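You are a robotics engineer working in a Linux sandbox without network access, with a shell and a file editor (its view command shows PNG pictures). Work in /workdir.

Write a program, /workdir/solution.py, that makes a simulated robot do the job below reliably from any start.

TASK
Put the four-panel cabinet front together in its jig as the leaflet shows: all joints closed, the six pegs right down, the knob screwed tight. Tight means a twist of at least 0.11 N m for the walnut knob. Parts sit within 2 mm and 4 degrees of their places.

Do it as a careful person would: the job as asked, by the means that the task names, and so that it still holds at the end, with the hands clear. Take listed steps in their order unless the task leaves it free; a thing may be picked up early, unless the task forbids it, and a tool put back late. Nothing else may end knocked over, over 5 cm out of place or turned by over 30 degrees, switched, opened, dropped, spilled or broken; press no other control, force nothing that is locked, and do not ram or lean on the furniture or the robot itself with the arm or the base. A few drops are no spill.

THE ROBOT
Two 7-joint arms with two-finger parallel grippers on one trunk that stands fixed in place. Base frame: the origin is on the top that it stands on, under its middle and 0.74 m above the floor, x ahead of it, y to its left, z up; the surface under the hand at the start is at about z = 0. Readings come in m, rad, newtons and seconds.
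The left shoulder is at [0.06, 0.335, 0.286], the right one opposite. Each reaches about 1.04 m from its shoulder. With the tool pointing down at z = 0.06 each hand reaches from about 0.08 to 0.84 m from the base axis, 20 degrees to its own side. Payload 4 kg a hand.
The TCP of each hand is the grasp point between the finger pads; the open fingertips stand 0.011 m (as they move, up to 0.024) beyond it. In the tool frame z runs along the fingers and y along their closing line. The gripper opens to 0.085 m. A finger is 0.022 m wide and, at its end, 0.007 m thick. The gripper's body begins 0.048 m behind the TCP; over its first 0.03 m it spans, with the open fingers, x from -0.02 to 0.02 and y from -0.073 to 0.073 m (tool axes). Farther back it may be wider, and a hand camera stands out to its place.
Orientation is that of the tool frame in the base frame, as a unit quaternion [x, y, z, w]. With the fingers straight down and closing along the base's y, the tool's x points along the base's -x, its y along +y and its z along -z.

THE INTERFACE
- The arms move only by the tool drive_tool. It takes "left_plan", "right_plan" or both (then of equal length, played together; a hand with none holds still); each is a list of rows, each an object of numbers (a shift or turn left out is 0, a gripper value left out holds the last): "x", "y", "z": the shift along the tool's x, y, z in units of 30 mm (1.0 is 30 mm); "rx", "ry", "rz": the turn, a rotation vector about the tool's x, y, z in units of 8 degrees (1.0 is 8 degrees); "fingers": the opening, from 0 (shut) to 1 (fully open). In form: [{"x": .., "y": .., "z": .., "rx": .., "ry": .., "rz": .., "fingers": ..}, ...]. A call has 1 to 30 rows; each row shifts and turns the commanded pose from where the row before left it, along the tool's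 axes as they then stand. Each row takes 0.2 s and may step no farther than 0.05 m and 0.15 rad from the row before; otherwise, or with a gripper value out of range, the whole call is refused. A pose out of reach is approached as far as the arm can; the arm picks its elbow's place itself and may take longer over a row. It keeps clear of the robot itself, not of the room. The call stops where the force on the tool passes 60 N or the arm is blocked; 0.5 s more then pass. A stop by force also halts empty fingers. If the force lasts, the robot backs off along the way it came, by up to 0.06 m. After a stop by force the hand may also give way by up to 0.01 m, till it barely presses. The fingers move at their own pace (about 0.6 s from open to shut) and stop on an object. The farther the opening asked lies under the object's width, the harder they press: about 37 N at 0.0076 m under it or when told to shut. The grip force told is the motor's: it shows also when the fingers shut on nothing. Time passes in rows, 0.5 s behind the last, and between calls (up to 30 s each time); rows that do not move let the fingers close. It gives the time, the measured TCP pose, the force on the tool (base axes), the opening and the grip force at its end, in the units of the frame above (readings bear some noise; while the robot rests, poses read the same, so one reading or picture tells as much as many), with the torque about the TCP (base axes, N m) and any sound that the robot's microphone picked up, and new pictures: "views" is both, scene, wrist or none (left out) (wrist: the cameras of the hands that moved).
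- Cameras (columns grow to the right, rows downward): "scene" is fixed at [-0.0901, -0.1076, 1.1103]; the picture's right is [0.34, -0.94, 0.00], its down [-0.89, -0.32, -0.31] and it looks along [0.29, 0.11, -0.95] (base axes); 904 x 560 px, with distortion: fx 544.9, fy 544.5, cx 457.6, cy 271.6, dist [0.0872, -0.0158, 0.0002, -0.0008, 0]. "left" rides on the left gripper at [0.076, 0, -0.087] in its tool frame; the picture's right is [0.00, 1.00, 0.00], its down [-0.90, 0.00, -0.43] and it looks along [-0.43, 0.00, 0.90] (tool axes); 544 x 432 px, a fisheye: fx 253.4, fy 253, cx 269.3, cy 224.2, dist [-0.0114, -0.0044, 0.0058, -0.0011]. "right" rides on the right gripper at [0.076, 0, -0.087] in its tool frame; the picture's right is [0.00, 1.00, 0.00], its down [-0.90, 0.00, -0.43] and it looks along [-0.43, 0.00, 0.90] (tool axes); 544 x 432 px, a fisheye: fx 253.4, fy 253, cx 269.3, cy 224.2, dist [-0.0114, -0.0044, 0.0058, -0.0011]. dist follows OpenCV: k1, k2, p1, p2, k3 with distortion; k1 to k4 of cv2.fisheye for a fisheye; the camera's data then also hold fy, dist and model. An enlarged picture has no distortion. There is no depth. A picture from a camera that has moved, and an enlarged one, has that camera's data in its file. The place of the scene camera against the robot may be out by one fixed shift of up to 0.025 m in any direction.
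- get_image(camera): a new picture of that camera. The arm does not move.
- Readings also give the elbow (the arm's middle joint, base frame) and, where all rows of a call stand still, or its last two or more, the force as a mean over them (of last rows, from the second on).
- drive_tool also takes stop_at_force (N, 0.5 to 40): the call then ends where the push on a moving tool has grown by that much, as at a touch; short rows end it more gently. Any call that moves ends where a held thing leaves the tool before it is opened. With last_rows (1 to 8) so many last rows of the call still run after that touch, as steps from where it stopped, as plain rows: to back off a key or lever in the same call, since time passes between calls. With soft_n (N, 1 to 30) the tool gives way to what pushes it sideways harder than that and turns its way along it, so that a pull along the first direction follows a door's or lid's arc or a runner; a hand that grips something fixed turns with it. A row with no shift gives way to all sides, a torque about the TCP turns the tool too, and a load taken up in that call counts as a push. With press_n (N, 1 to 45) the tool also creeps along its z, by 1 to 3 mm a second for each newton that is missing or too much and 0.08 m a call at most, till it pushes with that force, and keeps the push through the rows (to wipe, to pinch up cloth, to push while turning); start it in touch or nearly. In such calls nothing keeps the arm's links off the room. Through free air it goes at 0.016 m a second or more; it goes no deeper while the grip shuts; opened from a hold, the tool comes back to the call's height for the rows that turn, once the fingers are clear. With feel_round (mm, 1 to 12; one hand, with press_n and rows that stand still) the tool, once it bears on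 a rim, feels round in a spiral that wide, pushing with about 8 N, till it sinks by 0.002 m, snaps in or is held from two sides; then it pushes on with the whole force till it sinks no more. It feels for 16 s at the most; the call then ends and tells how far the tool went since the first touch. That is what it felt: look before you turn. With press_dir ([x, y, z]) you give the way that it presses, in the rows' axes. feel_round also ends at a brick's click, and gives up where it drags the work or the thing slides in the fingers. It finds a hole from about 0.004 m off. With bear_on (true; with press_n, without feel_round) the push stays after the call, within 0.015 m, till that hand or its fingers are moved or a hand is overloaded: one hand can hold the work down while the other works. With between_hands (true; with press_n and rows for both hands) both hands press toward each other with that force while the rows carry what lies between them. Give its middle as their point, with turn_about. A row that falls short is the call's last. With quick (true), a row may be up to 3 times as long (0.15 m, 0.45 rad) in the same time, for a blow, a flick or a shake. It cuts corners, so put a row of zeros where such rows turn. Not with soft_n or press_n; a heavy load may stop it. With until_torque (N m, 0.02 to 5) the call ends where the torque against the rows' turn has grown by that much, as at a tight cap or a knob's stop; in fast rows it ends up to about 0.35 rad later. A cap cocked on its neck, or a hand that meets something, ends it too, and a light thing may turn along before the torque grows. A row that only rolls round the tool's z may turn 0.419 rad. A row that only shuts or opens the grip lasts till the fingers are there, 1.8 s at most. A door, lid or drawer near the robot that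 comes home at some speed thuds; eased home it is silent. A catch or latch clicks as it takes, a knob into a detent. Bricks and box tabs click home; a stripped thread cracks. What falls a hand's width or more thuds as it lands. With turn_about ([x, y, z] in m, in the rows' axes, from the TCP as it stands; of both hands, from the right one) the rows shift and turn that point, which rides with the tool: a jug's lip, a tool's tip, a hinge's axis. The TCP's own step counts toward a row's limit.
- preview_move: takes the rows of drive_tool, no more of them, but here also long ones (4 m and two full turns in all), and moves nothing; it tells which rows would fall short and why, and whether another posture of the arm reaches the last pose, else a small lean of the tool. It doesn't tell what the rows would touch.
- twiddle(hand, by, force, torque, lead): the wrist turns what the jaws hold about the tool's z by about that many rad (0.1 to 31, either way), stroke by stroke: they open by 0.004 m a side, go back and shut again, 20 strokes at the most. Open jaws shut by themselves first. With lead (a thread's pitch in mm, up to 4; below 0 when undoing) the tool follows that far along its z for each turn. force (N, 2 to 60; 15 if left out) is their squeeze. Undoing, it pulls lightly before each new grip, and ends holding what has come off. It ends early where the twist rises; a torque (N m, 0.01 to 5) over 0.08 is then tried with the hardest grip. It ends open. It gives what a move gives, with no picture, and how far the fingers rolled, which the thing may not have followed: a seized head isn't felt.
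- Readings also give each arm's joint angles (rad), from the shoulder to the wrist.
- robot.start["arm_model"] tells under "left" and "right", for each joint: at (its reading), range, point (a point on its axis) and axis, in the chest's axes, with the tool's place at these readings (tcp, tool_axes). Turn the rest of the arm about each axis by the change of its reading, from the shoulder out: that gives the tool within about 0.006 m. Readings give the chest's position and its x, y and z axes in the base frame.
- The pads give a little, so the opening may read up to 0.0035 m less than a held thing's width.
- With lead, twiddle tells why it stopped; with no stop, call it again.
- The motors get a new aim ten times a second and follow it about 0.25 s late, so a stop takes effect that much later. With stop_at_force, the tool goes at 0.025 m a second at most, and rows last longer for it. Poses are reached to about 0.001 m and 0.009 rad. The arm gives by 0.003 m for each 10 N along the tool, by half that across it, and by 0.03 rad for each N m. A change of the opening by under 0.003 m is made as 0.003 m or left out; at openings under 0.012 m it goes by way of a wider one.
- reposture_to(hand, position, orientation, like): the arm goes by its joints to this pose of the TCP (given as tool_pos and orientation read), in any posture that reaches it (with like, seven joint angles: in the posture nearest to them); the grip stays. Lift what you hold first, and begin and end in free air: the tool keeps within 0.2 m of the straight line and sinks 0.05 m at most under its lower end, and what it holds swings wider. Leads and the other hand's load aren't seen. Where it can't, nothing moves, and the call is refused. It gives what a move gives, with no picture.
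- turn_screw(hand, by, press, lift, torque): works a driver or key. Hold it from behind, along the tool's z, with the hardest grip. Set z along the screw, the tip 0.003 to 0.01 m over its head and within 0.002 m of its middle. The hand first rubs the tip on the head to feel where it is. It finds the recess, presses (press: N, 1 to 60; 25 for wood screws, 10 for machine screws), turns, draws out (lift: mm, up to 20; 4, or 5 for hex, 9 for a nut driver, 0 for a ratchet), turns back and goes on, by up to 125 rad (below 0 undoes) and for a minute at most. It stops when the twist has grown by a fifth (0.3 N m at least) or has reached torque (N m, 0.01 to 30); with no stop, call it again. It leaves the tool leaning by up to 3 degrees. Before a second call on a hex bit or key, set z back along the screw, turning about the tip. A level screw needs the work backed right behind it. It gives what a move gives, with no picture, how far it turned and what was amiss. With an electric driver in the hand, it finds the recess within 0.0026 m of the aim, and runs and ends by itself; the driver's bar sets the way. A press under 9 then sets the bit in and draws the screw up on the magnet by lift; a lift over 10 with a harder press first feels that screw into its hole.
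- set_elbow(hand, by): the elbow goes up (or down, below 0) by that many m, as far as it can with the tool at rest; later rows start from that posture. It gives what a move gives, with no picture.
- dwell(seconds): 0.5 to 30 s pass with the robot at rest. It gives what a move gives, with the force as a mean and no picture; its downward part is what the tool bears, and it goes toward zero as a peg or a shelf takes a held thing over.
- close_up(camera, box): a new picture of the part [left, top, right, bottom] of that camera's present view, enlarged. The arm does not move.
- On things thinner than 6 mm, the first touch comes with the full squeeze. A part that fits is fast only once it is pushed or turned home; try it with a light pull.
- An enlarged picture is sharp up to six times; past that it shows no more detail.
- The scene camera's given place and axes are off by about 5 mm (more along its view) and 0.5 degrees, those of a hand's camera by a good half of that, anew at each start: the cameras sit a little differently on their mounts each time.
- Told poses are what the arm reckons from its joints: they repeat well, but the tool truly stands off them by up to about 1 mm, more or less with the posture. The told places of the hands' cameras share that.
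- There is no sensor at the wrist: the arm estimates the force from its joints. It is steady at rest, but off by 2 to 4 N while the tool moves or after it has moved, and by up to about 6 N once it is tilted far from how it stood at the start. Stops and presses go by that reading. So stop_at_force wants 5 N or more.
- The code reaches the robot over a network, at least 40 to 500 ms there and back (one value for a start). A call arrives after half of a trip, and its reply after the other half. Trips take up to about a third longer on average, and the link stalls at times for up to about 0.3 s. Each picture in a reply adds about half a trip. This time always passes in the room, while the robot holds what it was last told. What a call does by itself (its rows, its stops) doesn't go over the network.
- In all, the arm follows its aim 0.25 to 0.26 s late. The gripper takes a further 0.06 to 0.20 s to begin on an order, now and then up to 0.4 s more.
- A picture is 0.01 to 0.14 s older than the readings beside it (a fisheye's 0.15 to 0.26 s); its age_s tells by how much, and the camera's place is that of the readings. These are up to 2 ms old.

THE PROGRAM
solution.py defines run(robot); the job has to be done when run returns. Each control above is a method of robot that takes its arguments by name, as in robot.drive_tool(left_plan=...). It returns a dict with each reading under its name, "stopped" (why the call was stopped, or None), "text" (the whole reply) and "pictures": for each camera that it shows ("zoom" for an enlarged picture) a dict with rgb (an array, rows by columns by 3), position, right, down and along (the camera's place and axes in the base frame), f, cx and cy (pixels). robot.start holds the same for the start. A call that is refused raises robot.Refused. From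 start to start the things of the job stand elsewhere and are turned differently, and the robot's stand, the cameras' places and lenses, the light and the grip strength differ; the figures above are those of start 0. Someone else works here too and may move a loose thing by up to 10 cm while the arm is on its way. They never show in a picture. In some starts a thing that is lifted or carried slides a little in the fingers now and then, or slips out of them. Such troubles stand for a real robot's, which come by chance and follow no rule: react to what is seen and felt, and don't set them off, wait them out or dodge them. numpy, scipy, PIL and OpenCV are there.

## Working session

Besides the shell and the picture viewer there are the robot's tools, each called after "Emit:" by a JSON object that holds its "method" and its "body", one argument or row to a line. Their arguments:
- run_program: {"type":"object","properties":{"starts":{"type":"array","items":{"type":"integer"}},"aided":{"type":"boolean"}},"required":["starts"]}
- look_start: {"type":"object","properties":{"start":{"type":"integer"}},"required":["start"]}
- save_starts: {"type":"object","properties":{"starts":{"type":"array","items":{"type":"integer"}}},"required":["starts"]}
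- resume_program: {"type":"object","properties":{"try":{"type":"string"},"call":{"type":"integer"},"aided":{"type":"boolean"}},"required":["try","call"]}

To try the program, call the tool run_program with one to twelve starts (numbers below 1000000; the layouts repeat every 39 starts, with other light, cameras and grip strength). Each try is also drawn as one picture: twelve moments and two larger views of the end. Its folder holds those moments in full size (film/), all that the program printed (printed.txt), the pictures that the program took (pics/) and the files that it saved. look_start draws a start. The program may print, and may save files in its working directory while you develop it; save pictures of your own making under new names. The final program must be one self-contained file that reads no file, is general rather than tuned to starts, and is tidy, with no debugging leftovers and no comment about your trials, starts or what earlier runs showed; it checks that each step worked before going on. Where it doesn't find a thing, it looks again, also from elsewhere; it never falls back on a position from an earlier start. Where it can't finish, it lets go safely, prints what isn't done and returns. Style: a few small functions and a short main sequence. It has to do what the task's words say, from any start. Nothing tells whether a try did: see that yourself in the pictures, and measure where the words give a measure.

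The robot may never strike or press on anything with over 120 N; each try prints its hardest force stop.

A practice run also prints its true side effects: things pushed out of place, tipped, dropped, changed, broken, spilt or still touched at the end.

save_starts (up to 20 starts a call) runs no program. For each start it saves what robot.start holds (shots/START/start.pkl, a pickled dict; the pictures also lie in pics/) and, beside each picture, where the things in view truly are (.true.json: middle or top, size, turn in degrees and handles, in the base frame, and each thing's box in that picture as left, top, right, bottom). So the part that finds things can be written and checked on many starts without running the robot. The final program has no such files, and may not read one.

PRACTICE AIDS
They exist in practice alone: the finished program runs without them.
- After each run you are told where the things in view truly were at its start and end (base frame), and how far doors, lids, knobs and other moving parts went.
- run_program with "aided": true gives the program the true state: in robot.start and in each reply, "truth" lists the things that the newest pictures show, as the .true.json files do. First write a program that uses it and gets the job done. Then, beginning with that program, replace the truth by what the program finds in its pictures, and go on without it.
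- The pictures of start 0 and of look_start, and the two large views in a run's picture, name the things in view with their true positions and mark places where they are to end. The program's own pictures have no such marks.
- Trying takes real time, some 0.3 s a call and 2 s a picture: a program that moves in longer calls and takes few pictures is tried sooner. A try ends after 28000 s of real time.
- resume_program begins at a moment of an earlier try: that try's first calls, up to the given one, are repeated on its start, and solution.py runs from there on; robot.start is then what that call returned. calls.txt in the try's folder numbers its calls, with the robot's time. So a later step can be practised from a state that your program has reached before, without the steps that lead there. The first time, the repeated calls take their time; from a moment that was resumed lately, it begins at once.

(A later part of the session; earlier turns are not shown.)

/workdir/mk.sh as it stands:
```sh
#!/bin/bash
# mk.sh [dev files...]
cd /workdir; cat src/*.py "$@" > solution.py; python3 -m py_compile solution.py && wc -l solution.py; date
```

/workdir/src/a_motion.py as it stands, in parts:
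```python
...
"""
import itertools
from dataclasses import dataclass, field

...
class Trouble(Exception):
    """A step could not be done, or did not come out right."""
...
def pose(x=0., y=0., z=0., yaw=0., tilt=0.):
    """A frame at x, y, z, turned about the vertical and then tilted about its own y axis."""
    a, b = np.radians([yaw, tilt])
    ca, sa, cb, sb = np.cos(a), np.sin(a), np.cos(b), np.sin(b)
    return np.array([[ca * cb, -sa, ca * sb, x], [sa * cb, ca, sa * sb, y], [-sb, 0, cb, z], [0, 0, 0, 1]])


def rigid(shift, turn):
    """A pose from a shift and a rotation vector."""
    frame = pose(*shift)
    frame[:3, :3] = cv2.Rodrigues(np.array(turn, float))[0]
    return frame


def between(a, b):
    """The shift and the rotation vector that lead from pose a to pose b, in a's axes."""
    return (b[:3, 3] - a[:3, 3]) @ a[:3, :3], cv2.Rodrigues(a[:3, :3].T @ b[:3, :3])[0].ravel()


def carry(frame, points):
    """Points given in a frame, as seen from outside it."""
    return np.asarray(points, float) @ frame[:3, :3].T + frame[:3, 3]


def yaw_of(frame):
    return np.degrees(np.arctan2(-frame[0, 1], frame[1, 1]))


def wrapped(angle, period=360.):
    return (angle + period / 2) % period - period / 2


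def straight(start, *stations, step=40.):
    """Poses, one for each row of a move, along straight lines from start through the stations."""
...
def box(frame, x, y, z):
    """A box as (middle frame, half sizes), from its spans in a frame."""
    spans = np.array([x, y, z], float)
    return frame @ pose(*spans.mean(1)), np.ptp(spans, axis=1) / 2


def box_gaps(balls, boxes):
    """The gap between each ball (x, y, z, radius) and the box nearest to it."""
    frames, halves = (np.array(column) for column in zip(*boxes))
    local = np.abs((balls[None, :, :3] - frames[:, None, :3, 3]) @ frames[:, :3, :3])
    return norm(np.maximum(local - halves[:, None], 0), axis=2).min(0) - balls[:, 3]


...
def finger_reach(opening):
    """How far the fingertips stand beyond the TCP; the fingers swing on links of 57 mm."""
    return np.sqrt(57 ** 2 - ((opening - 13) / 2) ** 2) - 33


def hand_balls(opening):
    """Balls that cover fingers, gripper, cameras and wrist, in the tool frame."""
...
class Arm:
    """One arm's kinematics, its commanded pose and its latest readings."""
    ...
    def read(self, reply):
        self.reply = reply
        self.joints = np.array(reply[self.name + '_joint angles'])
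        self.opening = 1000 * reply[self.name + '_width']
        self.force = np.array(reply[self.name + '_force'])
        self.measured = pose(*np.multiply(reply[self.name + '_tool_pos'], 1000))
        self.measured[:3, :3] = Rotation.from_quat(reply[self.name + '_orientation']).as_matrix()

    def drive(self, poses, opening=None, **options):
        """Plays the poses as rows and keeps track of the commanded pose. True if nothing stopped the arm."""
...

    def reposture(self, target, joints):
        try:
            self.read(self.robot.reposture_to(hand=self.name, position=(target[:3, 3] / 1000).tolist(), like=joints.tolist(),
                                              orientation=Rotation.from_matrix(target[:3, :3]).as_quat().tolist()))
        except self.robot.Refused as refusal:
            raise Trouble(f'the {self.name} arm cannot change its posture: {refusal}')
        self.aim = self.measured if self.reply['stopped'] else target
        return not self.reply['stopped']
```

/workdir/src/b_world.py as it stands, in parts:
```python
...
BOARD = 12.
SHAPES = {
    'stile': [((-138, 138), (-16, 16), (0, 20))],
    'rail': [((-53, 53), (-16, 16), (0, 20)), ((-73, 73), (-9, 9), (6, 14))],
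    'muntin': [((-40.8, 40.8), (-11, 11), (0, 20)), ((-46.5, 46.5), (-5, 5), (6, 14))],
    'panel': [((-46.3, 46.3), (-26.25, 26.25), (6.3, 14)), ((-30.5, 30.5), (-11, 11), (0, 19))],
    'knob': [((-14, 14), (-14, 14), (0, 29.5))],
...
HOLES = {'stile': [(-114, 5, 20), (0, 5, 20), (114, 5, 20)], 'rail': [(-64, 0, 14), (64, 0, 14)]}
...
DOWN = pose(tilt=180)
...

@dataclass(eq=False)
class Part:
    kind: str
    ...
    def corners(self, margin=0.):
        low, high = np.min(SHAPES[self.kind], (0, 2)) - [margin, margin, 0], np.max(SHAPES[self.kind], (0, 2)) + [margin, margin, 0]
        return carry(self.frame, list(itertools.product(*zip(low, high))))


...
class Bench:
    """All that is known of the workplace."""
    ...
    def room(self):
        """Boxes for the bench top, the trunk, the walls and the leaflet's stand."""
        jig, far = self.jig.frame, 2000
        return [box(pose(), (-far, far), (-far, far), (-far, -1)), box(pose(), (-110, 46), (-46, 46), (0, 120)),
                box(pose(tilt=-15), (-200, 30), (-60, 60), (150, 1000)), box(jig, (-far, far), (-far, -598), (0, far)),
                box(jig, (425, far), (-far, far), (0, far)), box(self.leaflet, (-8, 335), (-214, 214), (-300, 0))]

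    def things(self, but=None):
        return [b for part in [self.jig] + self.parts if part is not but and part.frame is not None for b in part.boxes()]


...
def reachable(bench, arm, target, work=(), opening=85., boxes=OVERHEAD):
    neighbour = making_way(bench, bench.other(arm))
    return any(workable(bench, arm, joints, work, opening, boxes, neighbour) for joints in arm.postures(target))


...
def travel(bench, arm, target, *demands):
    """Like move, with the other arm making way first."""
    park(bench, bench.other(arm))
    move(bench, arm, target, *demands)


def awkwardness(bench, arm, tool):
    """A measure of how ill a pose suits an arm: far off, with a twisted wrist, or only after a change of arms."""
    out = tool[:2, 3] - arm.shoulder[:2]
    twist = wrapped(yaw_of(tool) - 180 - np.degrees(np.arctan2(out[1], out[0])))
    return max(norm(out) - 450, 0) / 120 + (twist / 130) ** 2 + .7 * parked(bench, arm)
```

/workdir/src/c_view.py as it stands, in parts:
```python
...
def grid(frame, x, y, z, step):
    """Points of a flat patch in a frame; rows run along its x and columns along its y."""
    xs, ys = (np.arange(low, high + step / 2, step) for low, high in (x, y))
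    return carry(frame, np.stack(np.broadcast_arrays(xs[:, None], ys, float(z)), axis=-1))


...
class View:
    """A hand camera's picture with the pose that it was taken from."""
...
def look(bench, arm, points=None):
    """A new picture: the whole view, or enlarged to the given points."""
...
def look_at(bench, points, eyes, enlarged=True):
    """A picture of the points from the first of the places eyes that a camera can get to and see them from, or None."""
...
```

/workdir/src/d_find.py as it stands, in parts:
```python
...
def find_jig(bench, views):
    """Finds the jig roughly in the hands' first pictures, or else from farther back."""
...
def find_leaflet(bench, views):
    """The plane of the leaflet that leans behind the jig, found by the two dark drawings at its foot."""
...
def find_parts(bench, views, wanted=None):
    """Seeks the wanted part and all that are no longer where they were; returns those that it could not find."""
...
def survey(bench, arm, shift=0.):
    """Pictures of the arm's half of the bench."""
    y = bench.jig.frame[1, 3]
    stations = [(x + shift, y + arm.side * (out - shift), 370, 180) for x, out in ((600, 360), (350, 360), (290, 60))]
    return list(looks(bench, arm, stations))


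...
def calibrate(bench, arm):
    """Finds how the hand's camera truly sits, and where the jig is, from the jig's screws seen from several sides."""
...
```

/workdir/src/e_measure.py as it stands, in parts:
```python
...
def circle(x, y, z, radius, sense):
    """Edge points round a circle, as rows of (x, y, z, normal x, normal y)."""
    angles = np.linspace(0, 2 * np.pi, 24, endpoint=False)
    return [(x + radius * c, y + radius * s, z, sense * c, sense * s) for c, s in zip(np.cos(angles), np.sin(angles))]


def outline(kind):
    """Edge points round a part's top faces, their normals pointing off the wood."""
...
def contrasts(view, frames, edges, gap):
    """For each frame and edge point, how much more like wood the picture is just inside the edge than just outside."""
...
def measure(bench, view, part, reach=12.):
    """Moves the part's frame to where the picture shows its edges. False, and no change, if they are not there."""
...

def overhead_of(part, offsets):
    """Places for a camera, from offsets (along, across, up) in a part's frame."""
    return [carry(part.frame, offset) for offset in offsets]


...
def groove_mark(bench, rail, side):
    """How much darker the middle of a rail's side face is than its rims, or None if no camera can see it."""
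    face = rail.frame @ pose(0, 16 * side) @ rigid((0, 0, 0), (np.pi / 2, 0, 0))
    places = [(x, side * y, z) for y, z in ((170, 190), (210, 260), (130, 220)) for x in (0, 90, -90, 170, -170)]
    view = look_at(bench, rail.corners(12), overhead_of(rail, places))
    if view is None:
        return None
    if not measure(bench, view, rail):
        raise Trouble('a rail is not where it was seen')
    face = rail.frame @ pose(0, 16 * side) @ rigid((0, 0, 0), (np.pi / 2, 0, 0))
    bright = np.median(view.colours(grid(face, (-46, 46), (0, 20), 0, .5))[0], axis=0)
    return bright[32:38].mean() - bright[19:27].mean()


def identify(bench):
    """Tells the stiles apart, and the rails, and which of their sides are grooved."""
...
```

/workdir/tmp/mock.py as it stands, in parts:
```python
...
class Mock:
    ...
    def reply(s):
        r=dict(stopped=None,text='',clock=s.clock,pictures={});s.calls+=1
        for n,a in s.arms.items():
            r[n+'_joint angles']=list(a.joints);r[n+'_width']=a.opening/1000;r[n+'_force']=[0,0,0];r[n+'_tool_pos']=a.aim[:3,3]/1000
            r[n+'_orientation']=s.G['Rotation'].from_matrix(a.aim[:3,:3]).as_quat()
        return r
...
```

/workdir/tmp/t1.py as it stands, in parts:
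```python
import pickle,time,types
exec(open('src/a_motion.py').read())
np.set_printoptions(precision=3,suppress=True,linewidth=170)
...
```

```bash
cd /workdir && cat src/f_handle.py dev_log.py dev_x.py tmp/mock.py
```

```text
# ---------------------------------------------------------------- taking and setting down

@dataclass
class Hold:
    """How an arm holds a part: the tool's pose in the part's frame, and the opening round the part."""
    arm: Arm
    grip: np.ndarray
    opening: float


def width_of(part):
    return 2. * SHAPES[part.kind][0][1][1]


def grip_pose(width, along, tip, yaw, tilt):
    """The tool's pose in a part's frame with the fingers' lowest corner at the height tip."""
    return pose(along, 0, tip + 11 * abs(np.sin(np.radians(tilt))), yaw, tilt) @ DOWN @ pose(z=-finger_reach(width))


def grips(part):
    """The ways to take a part, each as (cost, grip)."""
    alongs = {'stile': (0, 30, -30, 70, -70, 105, -105), 'rail': (0, 20, -20, 38, -38), 'muntin': (0, 25, -25), 'panel': (0, 28, -28)}
    tips = {'rail': (12, 4), 'peg': (27,), 'knob': (11,)}.get(part.kind, (3.5,))
    yaws = range(0, 360, 30) if part.kind in ('knob', 'peg') else (0, 180)
    tilts = (0,) if part.kind in ('knob', 'peg') else (0, 12, -12, 25, -25, 40, -40, 52, -52)
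    return [(abs(along) / 35 + abs(tilt) / 12 + (tilt < -20) + .1 * tips.index(tip), grip_pose(width_of(part), along, tip, yaw, tilt))
            for along in alongs.get(part.kind, (0,)) for tip in tips for yaw in yaws for tilt in tilts]


def approach(tool):
    """The poses that lead down to a grip: hovering, just above it, and at it."""
    return [pose(z=26) @ tool @ pose(z=-74), pose(z=26) @ tool, tool]


def can_do(bench, part, hold, frames):
    """Whether the hand can come down on the part at the first of the frames and go with it through the others."""
    hover, *work = approach(frames[0] @ hold.grip) + [frame @ hold.grip for frame in frames[1:]]
    boxes, balls = bench.things(but=part), hand_balls(hold.opening)
    fits = all(np.all(box_gaps(np.c_[carry(tool, balls[:, :3]), balls[:, 3]], boxes + bench.room()) > balls[:, 3] / 4) for tool in work[1:])
    return fits and reachable(bench, hold.arm, hover, work, hold.opening, boxes)


def holds(bench, part, frames):
    """All ways to hold the part, each with its cost for work at these frames, the cheapest first."""
    choices = [(cost + sum(awkwardness(bench, arm, frame @ grip) for frame in frames), Hold(arm, grip, width_of(part) + 11))
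               for cost, grip in grips(part) for arm in bench.arms]
    return sorted(choices, key=lambda choice: choice[0])


def plan_carry(bench, part, goals):
    """The cheapest (cost, hold, goal) that takes the part to one of the goals, or None."""
    choices = [(cost, hold, goal) for goal in goals for cost, hold in holds(bench, part, [part.frame, goal])]
    return next((choice for choice in sorted(choices, key=lambda choice: choice[0])
                 if can_do(bench, part, choice[1], [part.frame]) and can_do(bench, part, choice[1], [choice[2]])), None)


def free_spots(bench, part):
    """Frames on the bare bench where the part could lie for a while, the nearest to the jig first."""
    boxes = bench.things(but=part) + bench.room()[1:] + [box(pose(*arm.shoulder[:2]), (-50, 50), (-50, 50), (0, 300)) for arm in bench.arms]
    spots = grid(bench.jig.frame, (-200, 300), (-520, 520), 0, 40).reshape(-1, 3)
    for spot in sorted(spots, key=lambda spot: norm(spot - bench.jig.frame[:3, 3])):
        for frame in (pose(*spot[:2], 0, yaw) for yaw in range(0, 360, 45)):
            edge = carry(frame, outline(part.kind)[:, :3])
            if box_gaps(np.c_[edge, np.zeros(len(edge))], boxes).min() > 25:
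                yield frame


def plan_detour(bench, part, goals):
    """A (cost, hold, spot) that takes the part to a spot from which another hold takes it to one of the goals."""
    takes = list(itertools.islice((hold for _, hold in holds(bench, part, [part.frame]) if can_do(bench, part, hold, [part.frame])), 4))
    for spot in free_spots(bench, part) if takes else ():
        hold = next((hold for hold in takes if can_do(bench, part, hold, [spot])), None)
        before, part.frame = part.frame, spot
        onward = hold and plan_carry(bench, part, goals)
        part.frame = before
        if onward and onward[0] < 5:
            return onward[0] + 8, hold, spot
    return None


def hover(bench, part, hold, frames):
    """Brings the hand over the first of the frames, ready for work at them."""
    above, *work = approach(frames[0] @ hold.grip) + [frame @ hold.grip for frame in frames[1:]]
    travel(bench, hold.arm, above, work, hold.opening, bench.things(but=part))


def feel(arm, *stations, force=12, step=5.):
    """Goes slowly through the stations; False if something pushed back harder than the force before the end."""
    return arm.drive(straight(arm.aim, *stations, step=step), stop_at_force=force)


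def take(bench, part, hold):
    """Comes down on the part and shuts the fingers on it."""
    arm, (_, above, at) = hold.arm, approach(part.frame @ hold.grip)
    if not (arm.drive(straight(arm.aim, above), hold.opening) and feel(arm, at)):
        raise Trouble(f'the fingers met something on their way to the {part.kind}')
    arm.drive([at], 0)
    if not -4 < arm.opening - width_of(part) < 2:
        raise Trouble(f'the fingers did not get the {part.kind}')


def lift(part, hold):
    """Lifts the part that the fingers hold clear of all that lies about."""
    arm, (length, width, height) = hold.arm, np.max(SHAPES[part.kind], (0, 2))
    middles = [(x, 0, height / 2) for x in np.linspace(width - length, length - width, int(length / 12) + 1)]
    if not arm.drive(straight(arm.aim, *approach(arm.aim)[1::-1], step=25)):
        raise Trouble(f'the {part.kind} did not come up: {arm.reply["stopped"]}')
    arm.load = np.c_[carry(inv(hold.grip), middles), np.full(len(middles), min(width, 16))]


def let_go(hold):
    """Opens the fingers and takes the hand up off the part."""
    arm = hold.arm
    arm.drive([arm.aim], hold.opening)
    arm.load = np.empty((0, 4))
    arm.drive(straight(arm.aim, *approach(arm.aim)[1::-1]))
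    arm.drive([arm.aim], 85)


def set_down(bench, part, hold, goal):
    """Carries the lifted part to the goal and lowers it until it rests there."""
    arm, at = hold.arm, goal @ hold.grip
    hover(bench, part, hold, [goal])
    arm.load = np.empty((0, 4))
    if not arm.drive(straight(arm.aim, pose(z=20) @ at)) or arm.opening < width_of(part) - 5:
        raise Trouble(f'the {part.kind} slipped out of the fingers')
    feel(arm, pose(z=-1) @ at, force=10)
    part.frame = goal


def relocate(bench, part):
    """Seeks a part that is not where it was thought to be: from above that place, then over the whole bench."""
    near = look_at(bench, part.frame[None, :3, 3], [part.frame[:3, 3] + (x, y, 340) for x, y in ((0, 0), (80, 0), (80, 100), (80, -100))], False)
    views = [near] if near else []
    for shift in (0, 50, None):
        if views and not find_parts(bench, views, part):
            return identify(bench)
        if shift is not None:
            views += [view for arm in bench.arms for view in survey(bench, arm, shift)]
    raise Trouble(f'a {part.kind} is not to be found')


def check_place(bench, arm, part, also=()):
    """Measures the part, and the others named, from where the hand hovers."""
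    points = np.vstack([part.corners(14)] + [points for _, points in also])
    view = look(bench, arm, points)
    if not measure(bench, view, part):
        raise Trouble(f'the {part.kind} is not where it was thought to be')
    for other, _ in also:
        measure(bench, view, other, 4)
    return view


def fetch(bench, part, goals):
    """Carries the part to one of the goals, or to a spot on the way there where it can be taken better."""
    plan = plan_carry(bench, part, goals) or plan_detour(bench, part, goals)
    if plan is None:
        raise Trouble(f'no hand can take the {part.kind}')
    _, hold, goal = plan
    hover(bench, part, hold, [part.frame])
    check_place(bench, hold.arm, part)
    take(bench, part, hold)
    lift(part, hold)
    set_down(bench, part, hold, goal)
    let_go(hold)


# ================= DEV ONLY =================
import pickle, time, traceback
np.set_printoptions(precision=2, suppress=True, linewidth=200)
VIEWS = []
_view_init, _drive, _reposture = View.__init__, Arm.drive, Arm.reposture
CLOCK = [0]
def _vi(self, bench, arm, picture):
    _view_init(self, bench, arm, picture)
    import inspect
    self.tag = '/'.join(f.function for f in inspect.stack()[1:7])
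    self.n = len(VIEWS)
    rec = dict(arm=arm.name, picture=picture, tool=self.tool, camera=self.camera, opening=self.opening, blockers=self.blockers, tag=self.tag,
               clock=arm.reply['clock'], jig=None if bench.jig is None else bench.jig.frame.copy(), parts=[(p.kind, p.name, p.frame.copy()) for p in bench.parts])
    VIEWS.append(1)
    with open('views.pkl', 'ab') as f: pickle.dump(rec, f)
View.__init__ = _vi
def _dr(self, poses, opening=None, **k):
    lim = self.limits; self.limits = lim + [-1, 1]
    pred = self.follow(self.joints, poses); self.limits = lim
    t0 = self.reply['clock']
    ok = _drive(self, poses, opening, **k)
    sh, tu = between(poses[-1], self.measured)
    print(f"  {self.reply['clock']:6.1f} {self.name[0]} rows {len(poses):2d} to {poses[-1][:3, 3].round(1)} err {poses[-1][:3, :3] @ sh} {(poses[-1][:3, :3] @ tu * 1000).round()} q {self.joints} dq {np.abs(pred[-1] - self.joints).max() if pred else -1:.2f} w {self.opening:.1f} F {self.force} {k or ''} {(self.reply['stopped'] or '')[:90]}")
    return ok
Arm.drive = _dr
def _rp(self, target, joints):
    q0 = self.joints
    ok = _reposture(self, target, joints)
    print(f"  {self.reply['clock']:6.1f} {self.name[0]} REPOSTURE {q0} -> {joints} got {self.joints} {self.reply['stopped'] or ''}")
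    return ok
Arm.reposture = _rp
def run(robot):
    bench = Bench(robot, [Arm(robot, n) for n in ('left', 'right')])
    bench.jig = find_jig(bench)
    a = bench.arms[0]; a.limits = a.limits + a.MARGINS[:, None] * [-.9, .9]
    park(bench, bench.arms[1])
    def T(r, az=0, z=90, yaw=180): return pose(60 + r * np.cos(np.radians(az)), 330 + r * np.sin(np.radians(az)), z, yaw) @ DOWN
    def go(*p):
        poses = straight(a.aim, *p); pred = a.follow(a.joints, poses); a.drive(poses); print('      pred', pred[-1] if pred else None)
    for sw in (0, 1, 2):
        t = T(380); q = list(a.postures(t))[sw]; a.reposture(t, q)
        for r in (330, 300, 280, 260):
            print('R', r); go(T(r))
            if sw == 0: a.drive([a.aim] * 5); go(T(r, z=60), T(r))
        go(T(380))
    t = T(450); a.reposture(t, next(a.postures(t)))
    print('direct'); go(T(265)); go(T(265, z=55), T(265)); go(T(450))
    t = T(450, yaw=180 + 130); a.reposture(t, next(a.postures(t)))
    for y in (150, 160, 170, 180, 190, 200, 210):
        print('Y', y); go(T(450, yaw=180 + y)); a.drive([a.aim] * 3)
    print(' ' * 2500)
"""kinematic mock robot"""
import pickle,sys,glob,time
import numpy as np
class Mock:
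    class Refused(Exception): pass
    def __init__(s,start,G):
        s.G=G;s.start=pickle.load(open(f'/workdir/shots/{start}/start.pkl','rb'));s.clock=0;s.rep=0;s.reptime=0;s.calls=0;s.pics=0
        s.arms={n:G['Arm'](s,n) for n in('left','right')}
        for a in s.arms.values(): a.limits=a.limits+a.MARGINS[:,None]*[-1,1]
    def reply(s):
        r=dict(stopped=None,text='',clock=s.clock,pictures={});s.calls+=1
        for n,a in s.arms.items():
            r[n+'_joint angles']=list(a.joints);r[n+'_width']=a.opening/1000;r[n+'_force']=[0,0,0];r[n+'_tool_pos']=a.aim[:3,3]/1000
            r[n+'_orientation']=s.G['Rotation'].from_matrix(a.aim[:3,:3]).as_quat()
        return r
    def drive_tool(s,**k):
        for n,a in s.arms.items():
            rows=k.get(n+'_plan',[]);assert len(rows)<=30
            for r in rows:
                sh=np.array([r.get(c,0) for c in'xyz'])*30;tu=np.radians([r.get('r'+c,0)*8 for c in'xyz'])
                assert np.linalg.norm(sh)<=50 and np.linalg.norm(tu)<=.15,(sh,tu)
                a.aim=a.aim@s.G['rigid'](sh,tu);q=a.solve(a.joints,a.aim);assert q is not None,(n,a.joints);a.joints=q
                s.clock+=max(.2,np.linalg.norm(sh)/25*('stop_at_force' in k))
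                if 'fingers' in r: a.opening=85*r['fingers']
        s.clock+=.8
        return s.reply()
    def reposture_to(s,hand,position,orientation,like):
        a=s.arms[hand];dt=np.abs(a.joints-like).max()/.25+1;s.clock+=dt;s.rep+=1;s.reptime+=dt
        if s.G.get('VERB'): print('   reposture',hand,a.joints.round(2),np.round(like,2))
        a.joints=np.array(like);a.aim=s.G['pose'](*np.multiply(position,1000));a.aim[:3,:3]=s.G['Rotation'].from_quat(orientation).as_matrix()
        return s.reply()
    def get_image(s,camera): s.pics+=1;s.clock+=.4;return dict(pictures={camera:s.start['pictures'][camera]})
    def close_up(s,camera,box): s.pics+=1;s.clock+=.4;return dict(pictures={'zoom':s.start['pictures'][camera]})
def load(G):
    for f in sorted(glob.glob('/workdir/src/[a-y]_*.py')): exec(compile(open(f).read(),f,'exec'),G)
    np.set_printoptions(precision=2,suppress=True,linewidth=170)
def read_views(run,G):
    import types
    out=[];f=open(f'/workdir/runs/{run}/views.pkl','rb')
    while True:
        try: r=pickle.load(f)
        except EOFError: break
        v=G['View'].__new__(G['View']);v.__dict__.update(r);v.arm=types.SimpleNamespace(name=r['arm']);v.n=len(out);out.append(v)
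    return out
def rgb_at(v,P):
    import cv2
    return cv2.remap(v.picture['rgb'],v.pixels(P).astype(np.float32),None,cv2.INTER_LINEAR)[...,::-1].copy()
def true_parts(s,G):
    from truth import truth
    pose=G['pose'];out=[]
    for t in truth(s%39):
        n=t['name'];k=[k for k in('stile','rail','muntin','panel','peg') if k in n][0]
        out.append(G['Part'](k,pose(t['centre'][0]*1000,t['centre'][1]*1000,8*(k=='peg'),t['yaw']+90*(k=='rail')),n))
    return out
```

View /workdir/start0/pics/000_scene.png

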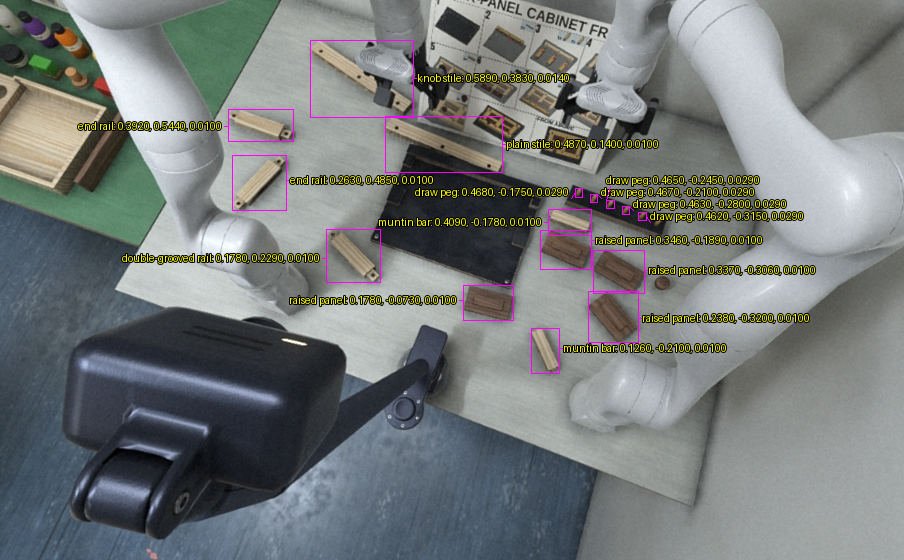

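```bash
cd /workdir && ls tmp runs runs/007_start2 && cat tmp/t6.py tmp/t4.py tmp/truth.py && cat shots/0/pics/000_scene.true.json | head -c 2500; nproc; free -g
```

```text
runs:
003_start0
004_start0
005_start0
006_start0
007_start14
007_start16
007_start2
007_start33
008_start16

runs/007_start2:
calls.txt
film
film.png
pics
printed.txt
solution.py
views.pkl

tmp:
a.jpg
b.jpg
ba.py
ba2.py
cal0.pkl
cal1.pkl
iktest.py
jigs.pkl
lay.png
m0.jpg
m1.jpg
m2.jpg
m3.jpg
m4.jpg
mock.py
mont.py
o1.py
o2.py
o3.py
t1.py
t2.py
t3.py
t4.py
t5.py
t6.py
t7.py
t8.py
truth.py
import sys;sys.path.insert(0,'tmp');from mock import *;from mont import mont
load(globals())
J=pickle.load(open('tmp/jigs.pkl','rb'));ims=[];raw=[]
for s in (2,14,16,33):
    V=[v for v in read_views(f'007_start{s}',globals()) if 'survey' in v.tag]
    bench=Bench(None,[],Part('jig',J[s]));T=true_parts(s,globals())
    t=time.time();M=material_maps(bench,V)
    im=((np.dstack([M['dark'],M['pine'],M['walnut']])+1)*100).astype(np.uint8)
    for kind,n in (('jig',1),('rack',1),('stile',2),('rail',3),('muntin',2),('panel',4),('knob',1)):
        o=[]
        for i in range(n):
            sc,f=best_match(M[MATERIAL[kind]],kind);p=Part(kind,f);erase(M,p)
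            m=footprint(kind,grid(inv(f),MAP_X,MAP_Y,0,MAP_STEP)).astype(np.uint8);im[m-cv2.erode(m,None)>0]=255
            c=[q for q in T if q.kind==kind];q=min(c,key=lambda q:norm(q.frame[:2,3]-f[:2,3])) if c else p
            o.append((round(sc,2),round(norm(q.frame[:2,3]-f[:2,3])),round(wrapped(yaw_of(f)-yaw_of(q.frame),180))))
        print(s,kind,o,'next',round(best_match(M[MATERIAL[kind]],kind)[0],2))
    ims.append(im[::-1,::-1]);print(time.time()-t)
mont(ims,'tmp/a.jpg',2,900)
import sys;sys.path.insert(0,'tmp');from mock import *
load(globals())
VERB=0
screw_sightings=lambda view,jig,reach:[(i,carry(inv(view.camera),carry(jig,p))) for i,p in enumerate(SCREWS) if in_sight(view.tool,carry(jig,p),85,view.blockers)]
J=pickle.load(open('tmp/jigs.pkl','rb'))
for s in range(39):
    t=time.time();robot=Mock(s,globals());bench=Bench(robot,[Arm(robot,n) for n in('left','right')])
    f=J[s]=pose(313,round(J[s][1,3]/50)*50);bench.jig=Part('jig',f)
    try:
        for a in bench.arms[::-1]:
            park(bench,bench.other(a));park(bench,a) if not keeps_clear(bench, a, [a.joints], a.opening, []) else 0;survey(bench,a);calibrate(bench,a)
    except Trouble as e: print(e,a.aim[:3,3])
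    print(s,f[:2,3],round(robot.clock),robot.pics,robot.rep,round(robot.reptime),round(time.time()-t,1))
pickle.dump(J,open('tmp/jigs.pkl','wb'))
import json
def truth(s):
    t={}
    for c in ('scene','left','right'):
        for th in json.load(open(f'/workdir/shots/{s}/pics/000_{c}.true.json'))['things']:
            t[(th['name'],tuple(th['centre']))]=th
    return list(t.values())
{"time_s": 0.0, "things": [{"name": "plain stile", "centre": [0.487, 0.14, 0.01], "size": [0.276, 0.032, 0.02], "yaw": -94.0, "tilt": 0, "foot_top_z": [0.0, 0.02], "box": [385, 116, 502, 172]}, {"name": "knob stile", "centre": [0.589, 0.383, 0.014], "size": [0.276, 0.032, 0.028], "yaw": -107.0, "tilt": 0, "foot_top_z": [0.0, 0.028], "box": [310, 40, 413, 117]}, {"name": "end rail", "centre": [0.263, 0.485, 0.01], "size": [0.032, 0.146, 0.02], "yaw": -107.0, "tilt": 0, "foot_top_z": [0.0, 0.02], "box": [232, 155, 286, 210]}, {"name": "double-grooved rail", "centre": [0.178, 0.229, 0.01], "size": [0.032, 0.146, 0.02], "yaw": 155.0, "tilt": 0, "foot_top_z": [0.0, 0.02], "box": [326, 229, 380, 282]}, {"name": "end rail", "centre": [0.392, 0.544, 0.01], "size": [0.032, 0.146, 0.02], "yaw": 0.0, "tilt": 0, "foot_top_z": [0.0, 0.02], "box": [228, 109, 293, 141]}, {"name": "muntin bar", "centre": [0.409, -0.178, 0.01], "size": [0.093, 0.022, 0.02], "yaw": -93.0, "tilt": 0, "foot_top_z": [0.0, 0.02], "box": [548, 209, 591, 235]}, {"name": "raised panel", "centre": [0.346, -0.189, 0.01], "size": [0.093, 0.053, 0.019], "yaw": -95.0, "tilt": 0, "foot_top_z": [0.0, 0.019], "box": [540, 230, 591, 269]}, {"name": "raised panel", "centre": [0.178, -0.073, 0.01], "size": [0.093, 0.053, 0.019], "yaw": -84.0, "tilt": 0, "foot_top_z": [0.0, 0.019], "box": [463, 285, 513, 320]}, {"name": "muntin bar", "centre":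 [0.126, -0.21, 0.01], "size": [0.093, 0.022, 0.02], "yaw": -138.0, "tilt": 0, "foot_top_z": [0.0, 0.02], "box": [531, 328, 559, 373]}, {"name": "raised panel", "centre": [0.337, -0.306, 0.01], "size": [0.093, 0.053, 0.019], "yaw": -103.0, "tilt": 0, "foot_top_z": [0.0, 0.019], "box": [593, 250, 644, 293]}, {"name": "raised panel", "centre": [0.238, -0.32, 0.01], "size": [0.093, 0.053, 0.019], "yaw": -123.0, "tilt": 0, "foot_top_z": [0.0, 0.019], "box": [588, 291, 638, 342]}, {"name": "draw peg", "centre": [0.468, -0.175, 0.029], "size": [0.008, 0.008, 0.042], "yaw": -93.0, "tilt": 0, "foot_top_z": [0.008, 0.05], "box": [575, 188, 582, 197]}, {"name": "draw peg", "centre": [0.467, -0.21, 0.029], "size": [0.008, 0.008, 0.042], "yaw": -93.0, "tilt": 0, "foot_top_z": [0.008, 0.05], "box": [590, 194, 597, 202]}, {"name": "draw peg", "centre": [0.465, -0.245, 0.029], "size": [0.008, 0.008, 0.042], "yaw": -93.0, "tilt": 0, "foot_top_z": [0.008, 0.05], "box": [606, 200, 614, 208]}, {"name": "draw peg", "centre": [0.463, -0.28, 0.029], "size": [0.008, 0.008, 0.042], "yaw": -93.02
               total        used        free      shared  buff/cache   available
Mem:               3           0           3           0           0           3
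Swap:              0           0           0
```

```bash
cd /workdir && python3 - <<'EOF'
import re
p='src/a_motion.py'; s=open(p).read()
s=s.replace('''    def reposture(self, target, joints):''','''    def steer(self, *stations):
        """Goes through stations in free air, taking out at each what the arm has fallen short of the one before."""
        for station in stations:
            if not self.drive(straight(self.aim, station, step=10)):
                raise Trouble(f'the {self.name} arm was stopped: {self.reply["stopped"]}')
            self.aim = self.measured

    def feel(self, *stations, force=12, step=5.):
        """Goes slowly through the stations; False if something pushed back harder than the force before the end."""
        return self.drive(straight(self.aim, *stations, step=step), stop_at_force=force)

    def reposture(self, target, joints):''')
open(p,'w').write(s)
p='src/e_measure.py'; s=open(p).read()
s=s.replace('''    face = rail.frame @ pose(0, 16 * side) @ rigid((0, 0, 0), (np.pi / 2, 0, 0))
    places = [(x, side''','''    places = [(x, side''')
open(p,'w').write(s)
EOF
cat > src/f_handle.py <<'EOF'


# ---------------------------------------------------------------- taking and setting down

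@dataclass
class Hold:
    """How an arm works on a part: the tool's pose in the part's frame, and the opening that it comes down with."""
    arm: Arm
    grip: np.ndarray
    opening: float


def width_of(part):
    return 2. * SHAPES[part.kind][0][1][1]


def grip_pose(width, along, tip, yaw, tilt):
    """The tool's pose in a part's frame with the fingers' lowest corner at the height tip."""
    return pose(along, 0, tip + 11 * abs(np.sin(np.radians(tilt))), yaw, tilt) @ DOWN @ pose(z=-finger_reach(width))


def grips(part, tilts=TILTS):
    """The ways to take a part, each as (cost, grip, opening)."""
    alongs = {'stile': (0, 30, -30, 70, -70, 105, -105), 'rail': (0, 20, -20, 38, -38), 'muntin': (0, 25, -25), 'panel': (0, 28, -28)}
    tips = {'rail': (4, 12), 'peg': (27,), 'knob': (11,)}.get(part.kind, (3.5,))
    yaws, width = range(0, 360, 30) if part.kind in ROUND else (0, 180), width_of(part)
    return [(abs(along) / 35 + abs(tilt) / 12 + (tilt < -20) + .1 * tips.index(tip), grip_pose(width, along, tip, yaw, tilt), width + 11)
            for along in alongs.get(part.kind, (0,)) for tip in tips for yaw in yaws for tilt in tilts]


def approach(tool):
    """The poses that lead down to a grip: hovering, just above it, and at it."""
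    return [pose(z=26) @ tool @ pose(z=-74), pose(z=26) @ tool, tool]


def can_do(bench, part, hold, frames):
    """Whether the hand can come down on the part at the first of the frames and go with it through the others."""
    above, *work = approach(frames[0] @ hold.grip) + [frame @ hold.grip for frame in frames[1:]]
    boxes, balls = bench.things(but=part), hand_balls(hold.opening)
    fits = all(np.all(box_gaps(np.c_[carry(tool, balls[:, :3]), balls[:, 3]], boxes + bench.room()) > balls[:, 3] / 4) for tool in work[1:])
    return fits and reachable(bench, hold.arm, above, work, hold.opening, boxes)


def holds(bench, choices, frames):
    """The chosen grips with either arm, each as (cost of work at these frames, hold), the cheapest first."""
    costed = [(cost + sum(awkwardness(bench, arm, frame @ grip) for frame in frames), Hold(arm, grip, opening))
              for cost, grip, opening in choices for arm in bench.arms]
    return sorted(costed, key=lambda pair: pair[0])


def plan_work(bench, part, choices, frames):
    """The cheapest hold that goes with the part through the frames."""
    for _, hold in holds(bench, choices, frames[-1:]):
        if can_do(bench, part, hold, frames):
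            return hold
    raise Trouble(f'no hand can get at the {part.kind}')


def plan_carry(bench, part, goals, tilts=TILTS):
    """The cheapest (cost, hold, goal) that takes the part to one of the goals, or None."""
    takes = [(cost, hold) for cost, hold in holds(bench, grips(part, tilts), [part.frame])]
    choices = [(cost + awkwardness(bench, hold.arm, goal @ hold.grip), hold, goal) for cost, hold in takes for goal in goals]
    can_take = functools.cache(lambda hold: can_do(bench, part, hold, [part.frame]))
    return next(((cost, hold, goal) for cost, hold, goal in sorted(choices, key=lambda choice: choice[0])
                 if can_take(hold) and can_do(bench, part, hold, [goal])), None)


def free_spots(bench, part):
    """Frames on the bare bench where the part could lie for a while, the nearest to the jig first."""
    boxes = bench.things(but=part) + bench.room()[1:] + [box(pose(*arm.shoulder[:2]), (-50, 50), (-50, 50), (0, 300)) for arm in bench.arms]
    spots = grid(bench.jig.frame, (-200, 300), (-520, 520), 0, 40).reshape(-1, 3)
    for spot in sorted(spots, key=lambda spot: norm(spot - bench.jig.frame[:3, 3])):
        for frame in (pose(*spot[:2], 0, yaw) for yaw in range(0, 360, 45)):
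            edge = carry(frame, outline(part.kind)[:, :3])
            if box_gaps(np.c_[edge, np.zeros(len(edge))], boxes).min() > 25:
                yield frame


def plan_detour(bench, part, goals, tilts=TILTS):
    """A (cost, hold, spot) that takes the part to a spot from which another hold takes it to one of the goals."""
    possible = (hold for _, hold in holds(bench, grips(part), [part.frame]) if can_do(bench, part, hold, [part.frame]))
    takes = list(itertools.islice(possible, 4))
    for spot in free_spots(bench, part) if takes else ():
        hold = next((hold for hold in takes if can_do(bench, part, hold, [spot])), None)
        before, part.frame = part.frame, spot
        onward = hold and plan_carry(bench, part, goals, tilts[:1])
        part.frame = before
        if onward:
            return onward[0] + 8, hold, spot
    return None


def hover(bench, part, hold, frames):
    """Brings the hand over the first of the frames, ready for work at them."""
    above, *work = approach(frames[0] @ hold.grip) + [frame @ hold.grip for frame in frames[1:]]
    travel(bench, hold.arm, above, work, hold.opening, bench.things(but=part))


def check_place(bench, arm, part, around=()):
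    """Measures the part from where the hand hovers, in a picture that shows the places around as well."""
    view = look(bench, arm, np.vstack([part.corners(14), *(grid(pose(*place), (-16, 16), (-16, 16), 0, 32).reshape(-1, 3) for place in around)]))
    if not measure(bench, view, part):
        raise Trouble(f'the {part.kind} is not where it was thought to be')
    return view


def come_down(part, hold):
    """Takes the hovering hand down to the part."""
    arm, (_, above, at) = hold.arm, approach(part.frame @ hold.grip)
    if not (arm.drive(straight(arm.aim, pose(z=8) @ above, above), hold.opening) and arm.feel(at)):
        raise Trouble(f'the fingers met something on their way to the {part.kind}')


def take(part, hold):
    """Comes down on the part and shuts the fingers on it."""
    arm = hold.arm
    come_down(part, hold)
    arm.aim = arm.measured
    arm.drive([part.frame @ hold.grip])
    arm.drive([arm.aim], 0)
    if not -4 < arm.opening - width_of(part) < 2:
        raise Trouble(f'the fingers did not get the {part.kind}')


def lift(part, hold):
    """Lifts the part that the fingers hold clear of all that lies about."""
    arm, (length, width, height) = hold.arm, np.max(SHAPES[part.kind], (0, 2))
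    middles = [(x, 0, height / 2) for x in np.linspace(width - length, length - width, int(length / 12) + 1)]
    if not arm.drive(straight(arm.aim, *approach(arm.aim)[1::-1], step=25)):
        raise Trouble(f'the {part.kind} did not come up: {arm.reply["stopped"]}')
    arm.load = np.c_[carry(inv(hold.grip), middles), np.full(len(middles), min(width, 16))]


def rise(arm):
    """Takes the hand up from its work and opens it wide."""
    arm.load = np.empty((0, 4))
    arm.drive(straight(arm.aim, *approach(arm.aim)[1::-1]))
    arm.drive([arm.aim], 85)


def let_go(hold):
    hold.arm.drive([hold.arm.aim], hold.opening)
    rise(hold.arm)


def bring(bench, part, hold, goal, height):
    """Carries the lifted part to the given height over the goal."""
    arm = hold.arm
    hover(bench, part, hold, [goal])
    arm.load = np.empty((0, 4))
    if not arm.drive(straight(arm.aim, pose(z=height) @ goal @ hold.grip)) or arm.opening < width_of(part) - 5:
        raise Trouble(f'the {part.kind} slipped out of the fingers')


def pick_up(bench, part, hold):
    hover(bench, part, hold, [part.frame])
    check_place(bench, hold.arm, part)
    take(part, hold)
    lift(part, hold)


def shift(bench, part, hold, goal):
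    """Takes the part from where it lies and sets it down at the goal."""
    pick_up(bench, part, hold)
    bring(bench, part, hold, goal, 22)
    hold.arm.feel(pose(z=-1) @ goal @ hold.grip, force=10)
    part.frame = goal
    let_go(hold)


def plan_fetch(bench, part, goals, tilts=TILTS):
    """The (hold, goal) that carries the part to one of the goals, after moving it to a better spot if that is needed."""
    plan = plan_carry(bench, part, goals, tilts)
    if plan is None:
        detour = plan_detour(bench, part, goals, tilts)
        if detour:
            shift(bench, part, *detour[1:])
            plan = plan_carry(bench, part, goals, tilts)
    if plan is None:
        raise Trouble(f'no hand can carry the {part.kind} to its place')
    return plan[1:]


def relocate(bench, part):
    """Seeks a part that is not where it was thought to be: from above that place, then over the whole bench."""
    near = look_at(bench, part.frame[None, :3, 3], [part.frame[:3, 3] + (x, y, 340) for x, y in ((0, 0), (80, 0), (80, 100), (80, -100))], False)
    views = [near] if near else []
    for shift in (0, 50, None):
        if views and not find_parts(bench, views, part):
            return identify(bench)
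        if shift is not None:
            views += [view for arm in bench.arms for view in survey(bench, arm, shift)]
    raise Trouble(f'a {part.kind} is not to be found')
EOF
cat > src/g_assemble.py <<'EOF'


# ---------------------------------------------------------------- the frame and its panels

@dataclass
class Seat:
    """A part's lane in the jig, and the x at which it is set down, up to which it is slid in the fingers, and at home."""
    name: str
    y: float
    yaw: float
    entry: float
    release: float
    home: float

    def frame(self, jig, x, aside=0., z=0., turn=0.):
        return jig @ pose(x, self.y + aside, BOARD + z, self.yaw + turn)


SEATS = [Seat('plain stile', 0, 90, 70, 93, 110), Seat('middle rail', 0, 0, 12, 38, 41),
         Seat('end rail', 114, 180, 12, 38, 41), Seat('end rail', -114, 0, 12, 38, 41),
         *(Seat(name, y, 90, *stages) for name, *stages in (('panel', -65, 48, 73), ('muntin', -50, 14, 41), ('panel', -65, -16, 9))
           for y in (57, -57)),
         Seat('knob stile', 0, -90, -60, -50, -28)]


def entries(bench, seat):
    """The frames in which a part may be set down before its lane; an end rail keeps off the side block there."""
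    aside = -5 * np.sign(seat.y) * (seat.name == 'end rail')
    turns = (0, 180) if seat.name in ('middle rail', 'panel', 'muntin') else (0,)
    return [seat.frame(bench.jig.frame, seat.entry, aside, turn=turn) for turn in turns]


def way_in(seat, lane):
    """The frames that a held part goes through into its lane: first those in free air, then those in touch.

    The plain stile goes down between the end stops, whose chamfers lead it. A muntin fills its gap and has no
    chamfers, so it goes in askew: one corner first, then along the end rail until the other corner is in as well.
    """
    free, touching, out = [(seat.entry + 3,), (seat.entry + 6,)], [(seat.release,)], np.sign(seat.y)
    if seat.name == 'plain stile':
        free = [(seat.entry, 0, 18), (seat.release, 0, 18), (seat.release, 0, 15), (seat.release, 0, 12)]
    if seat.name == 'muntin':
        steps = (-30, 0, 0), (-28, -1.6, -4), (-22.8, -1.6, -4), (-22.8, 2.2, -4), (-19, 1.6, -1.5), (-12, .3, 0)
        touching = [(x, aside * out, 0, turn * out) for x, aside, turn in steps] + touching
    return ([seat.frame(lane, *station) for station in stations] for stations in (free, touching))


def progress(bench, part, seat):
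    """The jig's x of a part that lies in or before its lane, else None."""
    for turn in range(len(entries(bench, seat))):
        frame = part.frame @ pose(yaw=180 * turn)
        x, y, _ = carry(inv(bench.jig.frame), frame[:3, 3])
        if abs(y - seat.y) < 12 and seat.entry - 15 < x < seat.home + 5 and abs(wrapped(yaw_of(inv(bench.jig.frame) @ frame) - seat.yaw)) < 10:
            part.frame = frame
            return x
    return None


def guides(bench, part, seat):
    """The holes of fitted parts that mark the mouth of a lane, each as (part, hole)."""
    holes = [(carry(inv(bench.jig.frame) @ other.frame, hole), other, hole)
             for other in bench.parts if other.fitted for hole in HOLES.get(other.kind, [])]
    span = np.ptp(carry(inv(bench.jig.frame), part.corners())[:, 1]) / 2 + 20
    holes = [hole for hole in holes if abs(hole[0][1] - seat.y) < span]
    return [(other, hole) for place, other, hole in holes if place[0] < min(place[0] for place, _, _ in holes) + 20]


def slide_in(bench, part, seat):
    """Grips the part that lies before its lane and slides it in as far as the fingers have room."""
    frames = [part.frame, *itertools.chain(*way_in(seat, bench.jig.frame))]
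    hold = plan_work(bench, part, grips(part), frames)
    arm, marks = hold.arm, guides(bench, part, seat)
    hover(bench, part, hold, frames)
    view = check_place(bench, arm, part, [carry(other.frame, hole) for other, hole in marks])
    ys = [carry(inv(arm.jig), find_hole(view, carry(other.frame, hole)))[1] for other, hole in marks]
    free, touching = way_in(seat, arm.jig @ pose(y=np.mean(ys or [seat.y]) - seat.y))
    take(part, hold)
    grip = hold.grip @ pose(*between(part.frame @ hold.grip, arm.measured)[0] * [1, 0, 1])
    arm.steer(*(frame @ grip for frame in free))
    arrived = arm.feel(*(frame @ grip for frame in touching), force=22, step=2.5)
    part.frame = arm.measured @ inv(grip)
    let_go(hold)
    if not arrived:
        raise Trouble(f'the {seat.name} caught on its way in')


def push_home(bench, part, seat):
    """Pushes the part with shut fingers until it stops, which has to be where it is home."""
    back = np.max(SHAPES[part.kind], (0, 2))[int(part.kind != 'rail')] + 7
    pushes = [(abs(tilt) / 12, inv(pose(yaw=seat.yaw)) @ pose(-back) @ grip_pose(0, 0, 3.5, yaw, tilt), 0)
              for yaw in (90, -90) for tilt in TILTS[:5]]
    start = progress(bench, part, seat) - 6
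    frames = [seat.frame(bench.jig.frame, x) for x in (start, seat.home)]
    hold = plan_work(bench, part, pushes, frames)
    arm = hold.arm
    hover(bench, part, hold, frames)
    part.frame = seat.frame(arm.jig, start)
    come_down(part, hold)
    if arm.feel(seat.frame(arm.jig, seat.home - 2) @ hold.grip, force=20, step=2.5):
        arm.feel(seat.frame(arm.jig, seat.home + 4) @ hold.grip, force=20, step=.8)
    reached = (inv(arm.jig) @ arm.measured @ inv(hold.grip))[0, 3]
    print('PUSH', seat.name, 'reached', round(reached - seat.home, 2))
    part.frame = seat.frame(arm.jig, min(reached, seat.home))
    arm.drive(straight(arm.aim, seat.frame(arm.jig, reached - 4) @ hold.grip))
    rise(arm)
    check_place(bench, arm, part)
    if abs(reached - seat.home) > 2.5:
        raise Trouble(f'the {seat.name} did not go home')


def install(bench, part, seat):
    if progress(bench, part, seat) is None:
        shift(bench, part, *plan_fetch(bench, part, entries(bench, seat)))
    if progress(bench, part, seat) < seat.release - 3:
        slide_in(bench, part, seat)
    push_home(bench, part, seat)


def handiest(bench, parts, goals):
    """Of parts that are alike, the one that is easiest to carry to the goals."""
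    return min(parts, key=lambda part: (plan_carry(bench, part, goals) or [np.inf])[0])
EOF
python3 - <<'EOF'
p='/workdir/src/a_motion.py'; s=open(p).read()
s=s.replace('import itertools\n','import functools\nimport itertools\n');open(p,'w').write(s)
p='/workdir/src/b_world.py'; s=open(p).read()
s=s.replace("STUD = ","ROUND = ('knob', 'peg')\nTILTS = (0, 12, -12, 25, -25, 40, -40, 52, -52)\nSTUD = ");open(p,'w').write(s)
p='/workdir/src/e_measure.py'; s=open(p).read()
s=s.replace("in ('knob', 'peg')","in ROUND")
s=s.replace('''def overhead_of''','''def find_hole(view, place, reach=4.):
    """Where the picture shows the rim of the peg hole that should be near the place."""
    offsets = grid(pose(), (-reach, reach), (-reach, reach), 0, .15).reshape(-1, 3)
    rim = np.array([(*edge, 1) for edge in circle(0, 0, 0, 4.5, -1)])
    scores = contrasts(view, np.array([pose(*place + offset) for offset in offsets]), rim, .6).mean(1)
    return place + offsets[np.argmax(scores)]


def overhead_of''')
open(p,'w').write(s)
p='/workdir/src/f_handle.py'; s=open(p).read()
s=s.replace("@dataclass\nclass Hold","@dataclass(eq=False)\nclass Hold");open(p,'w').write(s)
EOF
cat > src/z_main.py <<'EOF'


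# ---------------------------------------------------------------- the job

def look_round(bench):
    """Finds the jig, the leaflet and all the parts, and how the hands' cameras sit."""
    views = [View(bench, arm, bench.robot.start['pictures'][arm.name]) for arm in bench.arms]
    bench.jig = find_jig(bench, views)
    bench.leaflet = find_leaflet(bench, views)
    views = []
    for arm in bench.arms[::-1]:
        views += survey(bench, arm)
        calibrate(bench, arm)
    for view in views:
        view.camera = view.tool @ view.arm.mount
    counts = {'rack': 1, 'stile': 2, 'rail': 3, 'muntin': 2, 'panel': 4, 'knob': 1}
    bench.parts = [Part(kind) for kind, count in counts.items() for _ in range(count)]
    if find_parts(bench, views):
        views += [view for arm in bench.arms for view in survey(bench, arm, 50)]
        for part in find_parts(bench, views):
            raise Trouble(f'a {part.kind} is not to be found')
    bench.parts += [Part('peg', bench.parts[0].frame @ pose(x, 0, 8)) for x in np.arange(-87.5, 88, 35)]
    identify(bench)


def persist(bench, step, part, *place):
    """Does a step; where it goes wrong, lets go, finds the part again and starts over."""
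    for tries_left in range(5, -1, -1):
        try:
            step(bench, part, *place)
            part.fitted = True
            return
        except Trouble as trouble:
            if not tries_left:
                raise
            print(f'{trouble}; trying again')
            for arm in bench.arms:
                if arm.opening < 80:
                    let_go(Hold(arm, None, arm.opening + 11))
            relocate(bench, part)


def run(robot):
    bench = Bench(robot, [Arm(robot, name) for name in ('left', 'right')])
    look_round(bench)
    for seat in SEATS:
        loose = [part for part in bench.parts if not part.fitted and seat.name in (part.name, part.kind)]
        persist(bench, install, handiest(bench, loose, entries(bench, seat)), seat)
EOF
./mk.sh
```

```text
1161 solution.py
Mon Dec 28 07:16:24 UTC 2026
```

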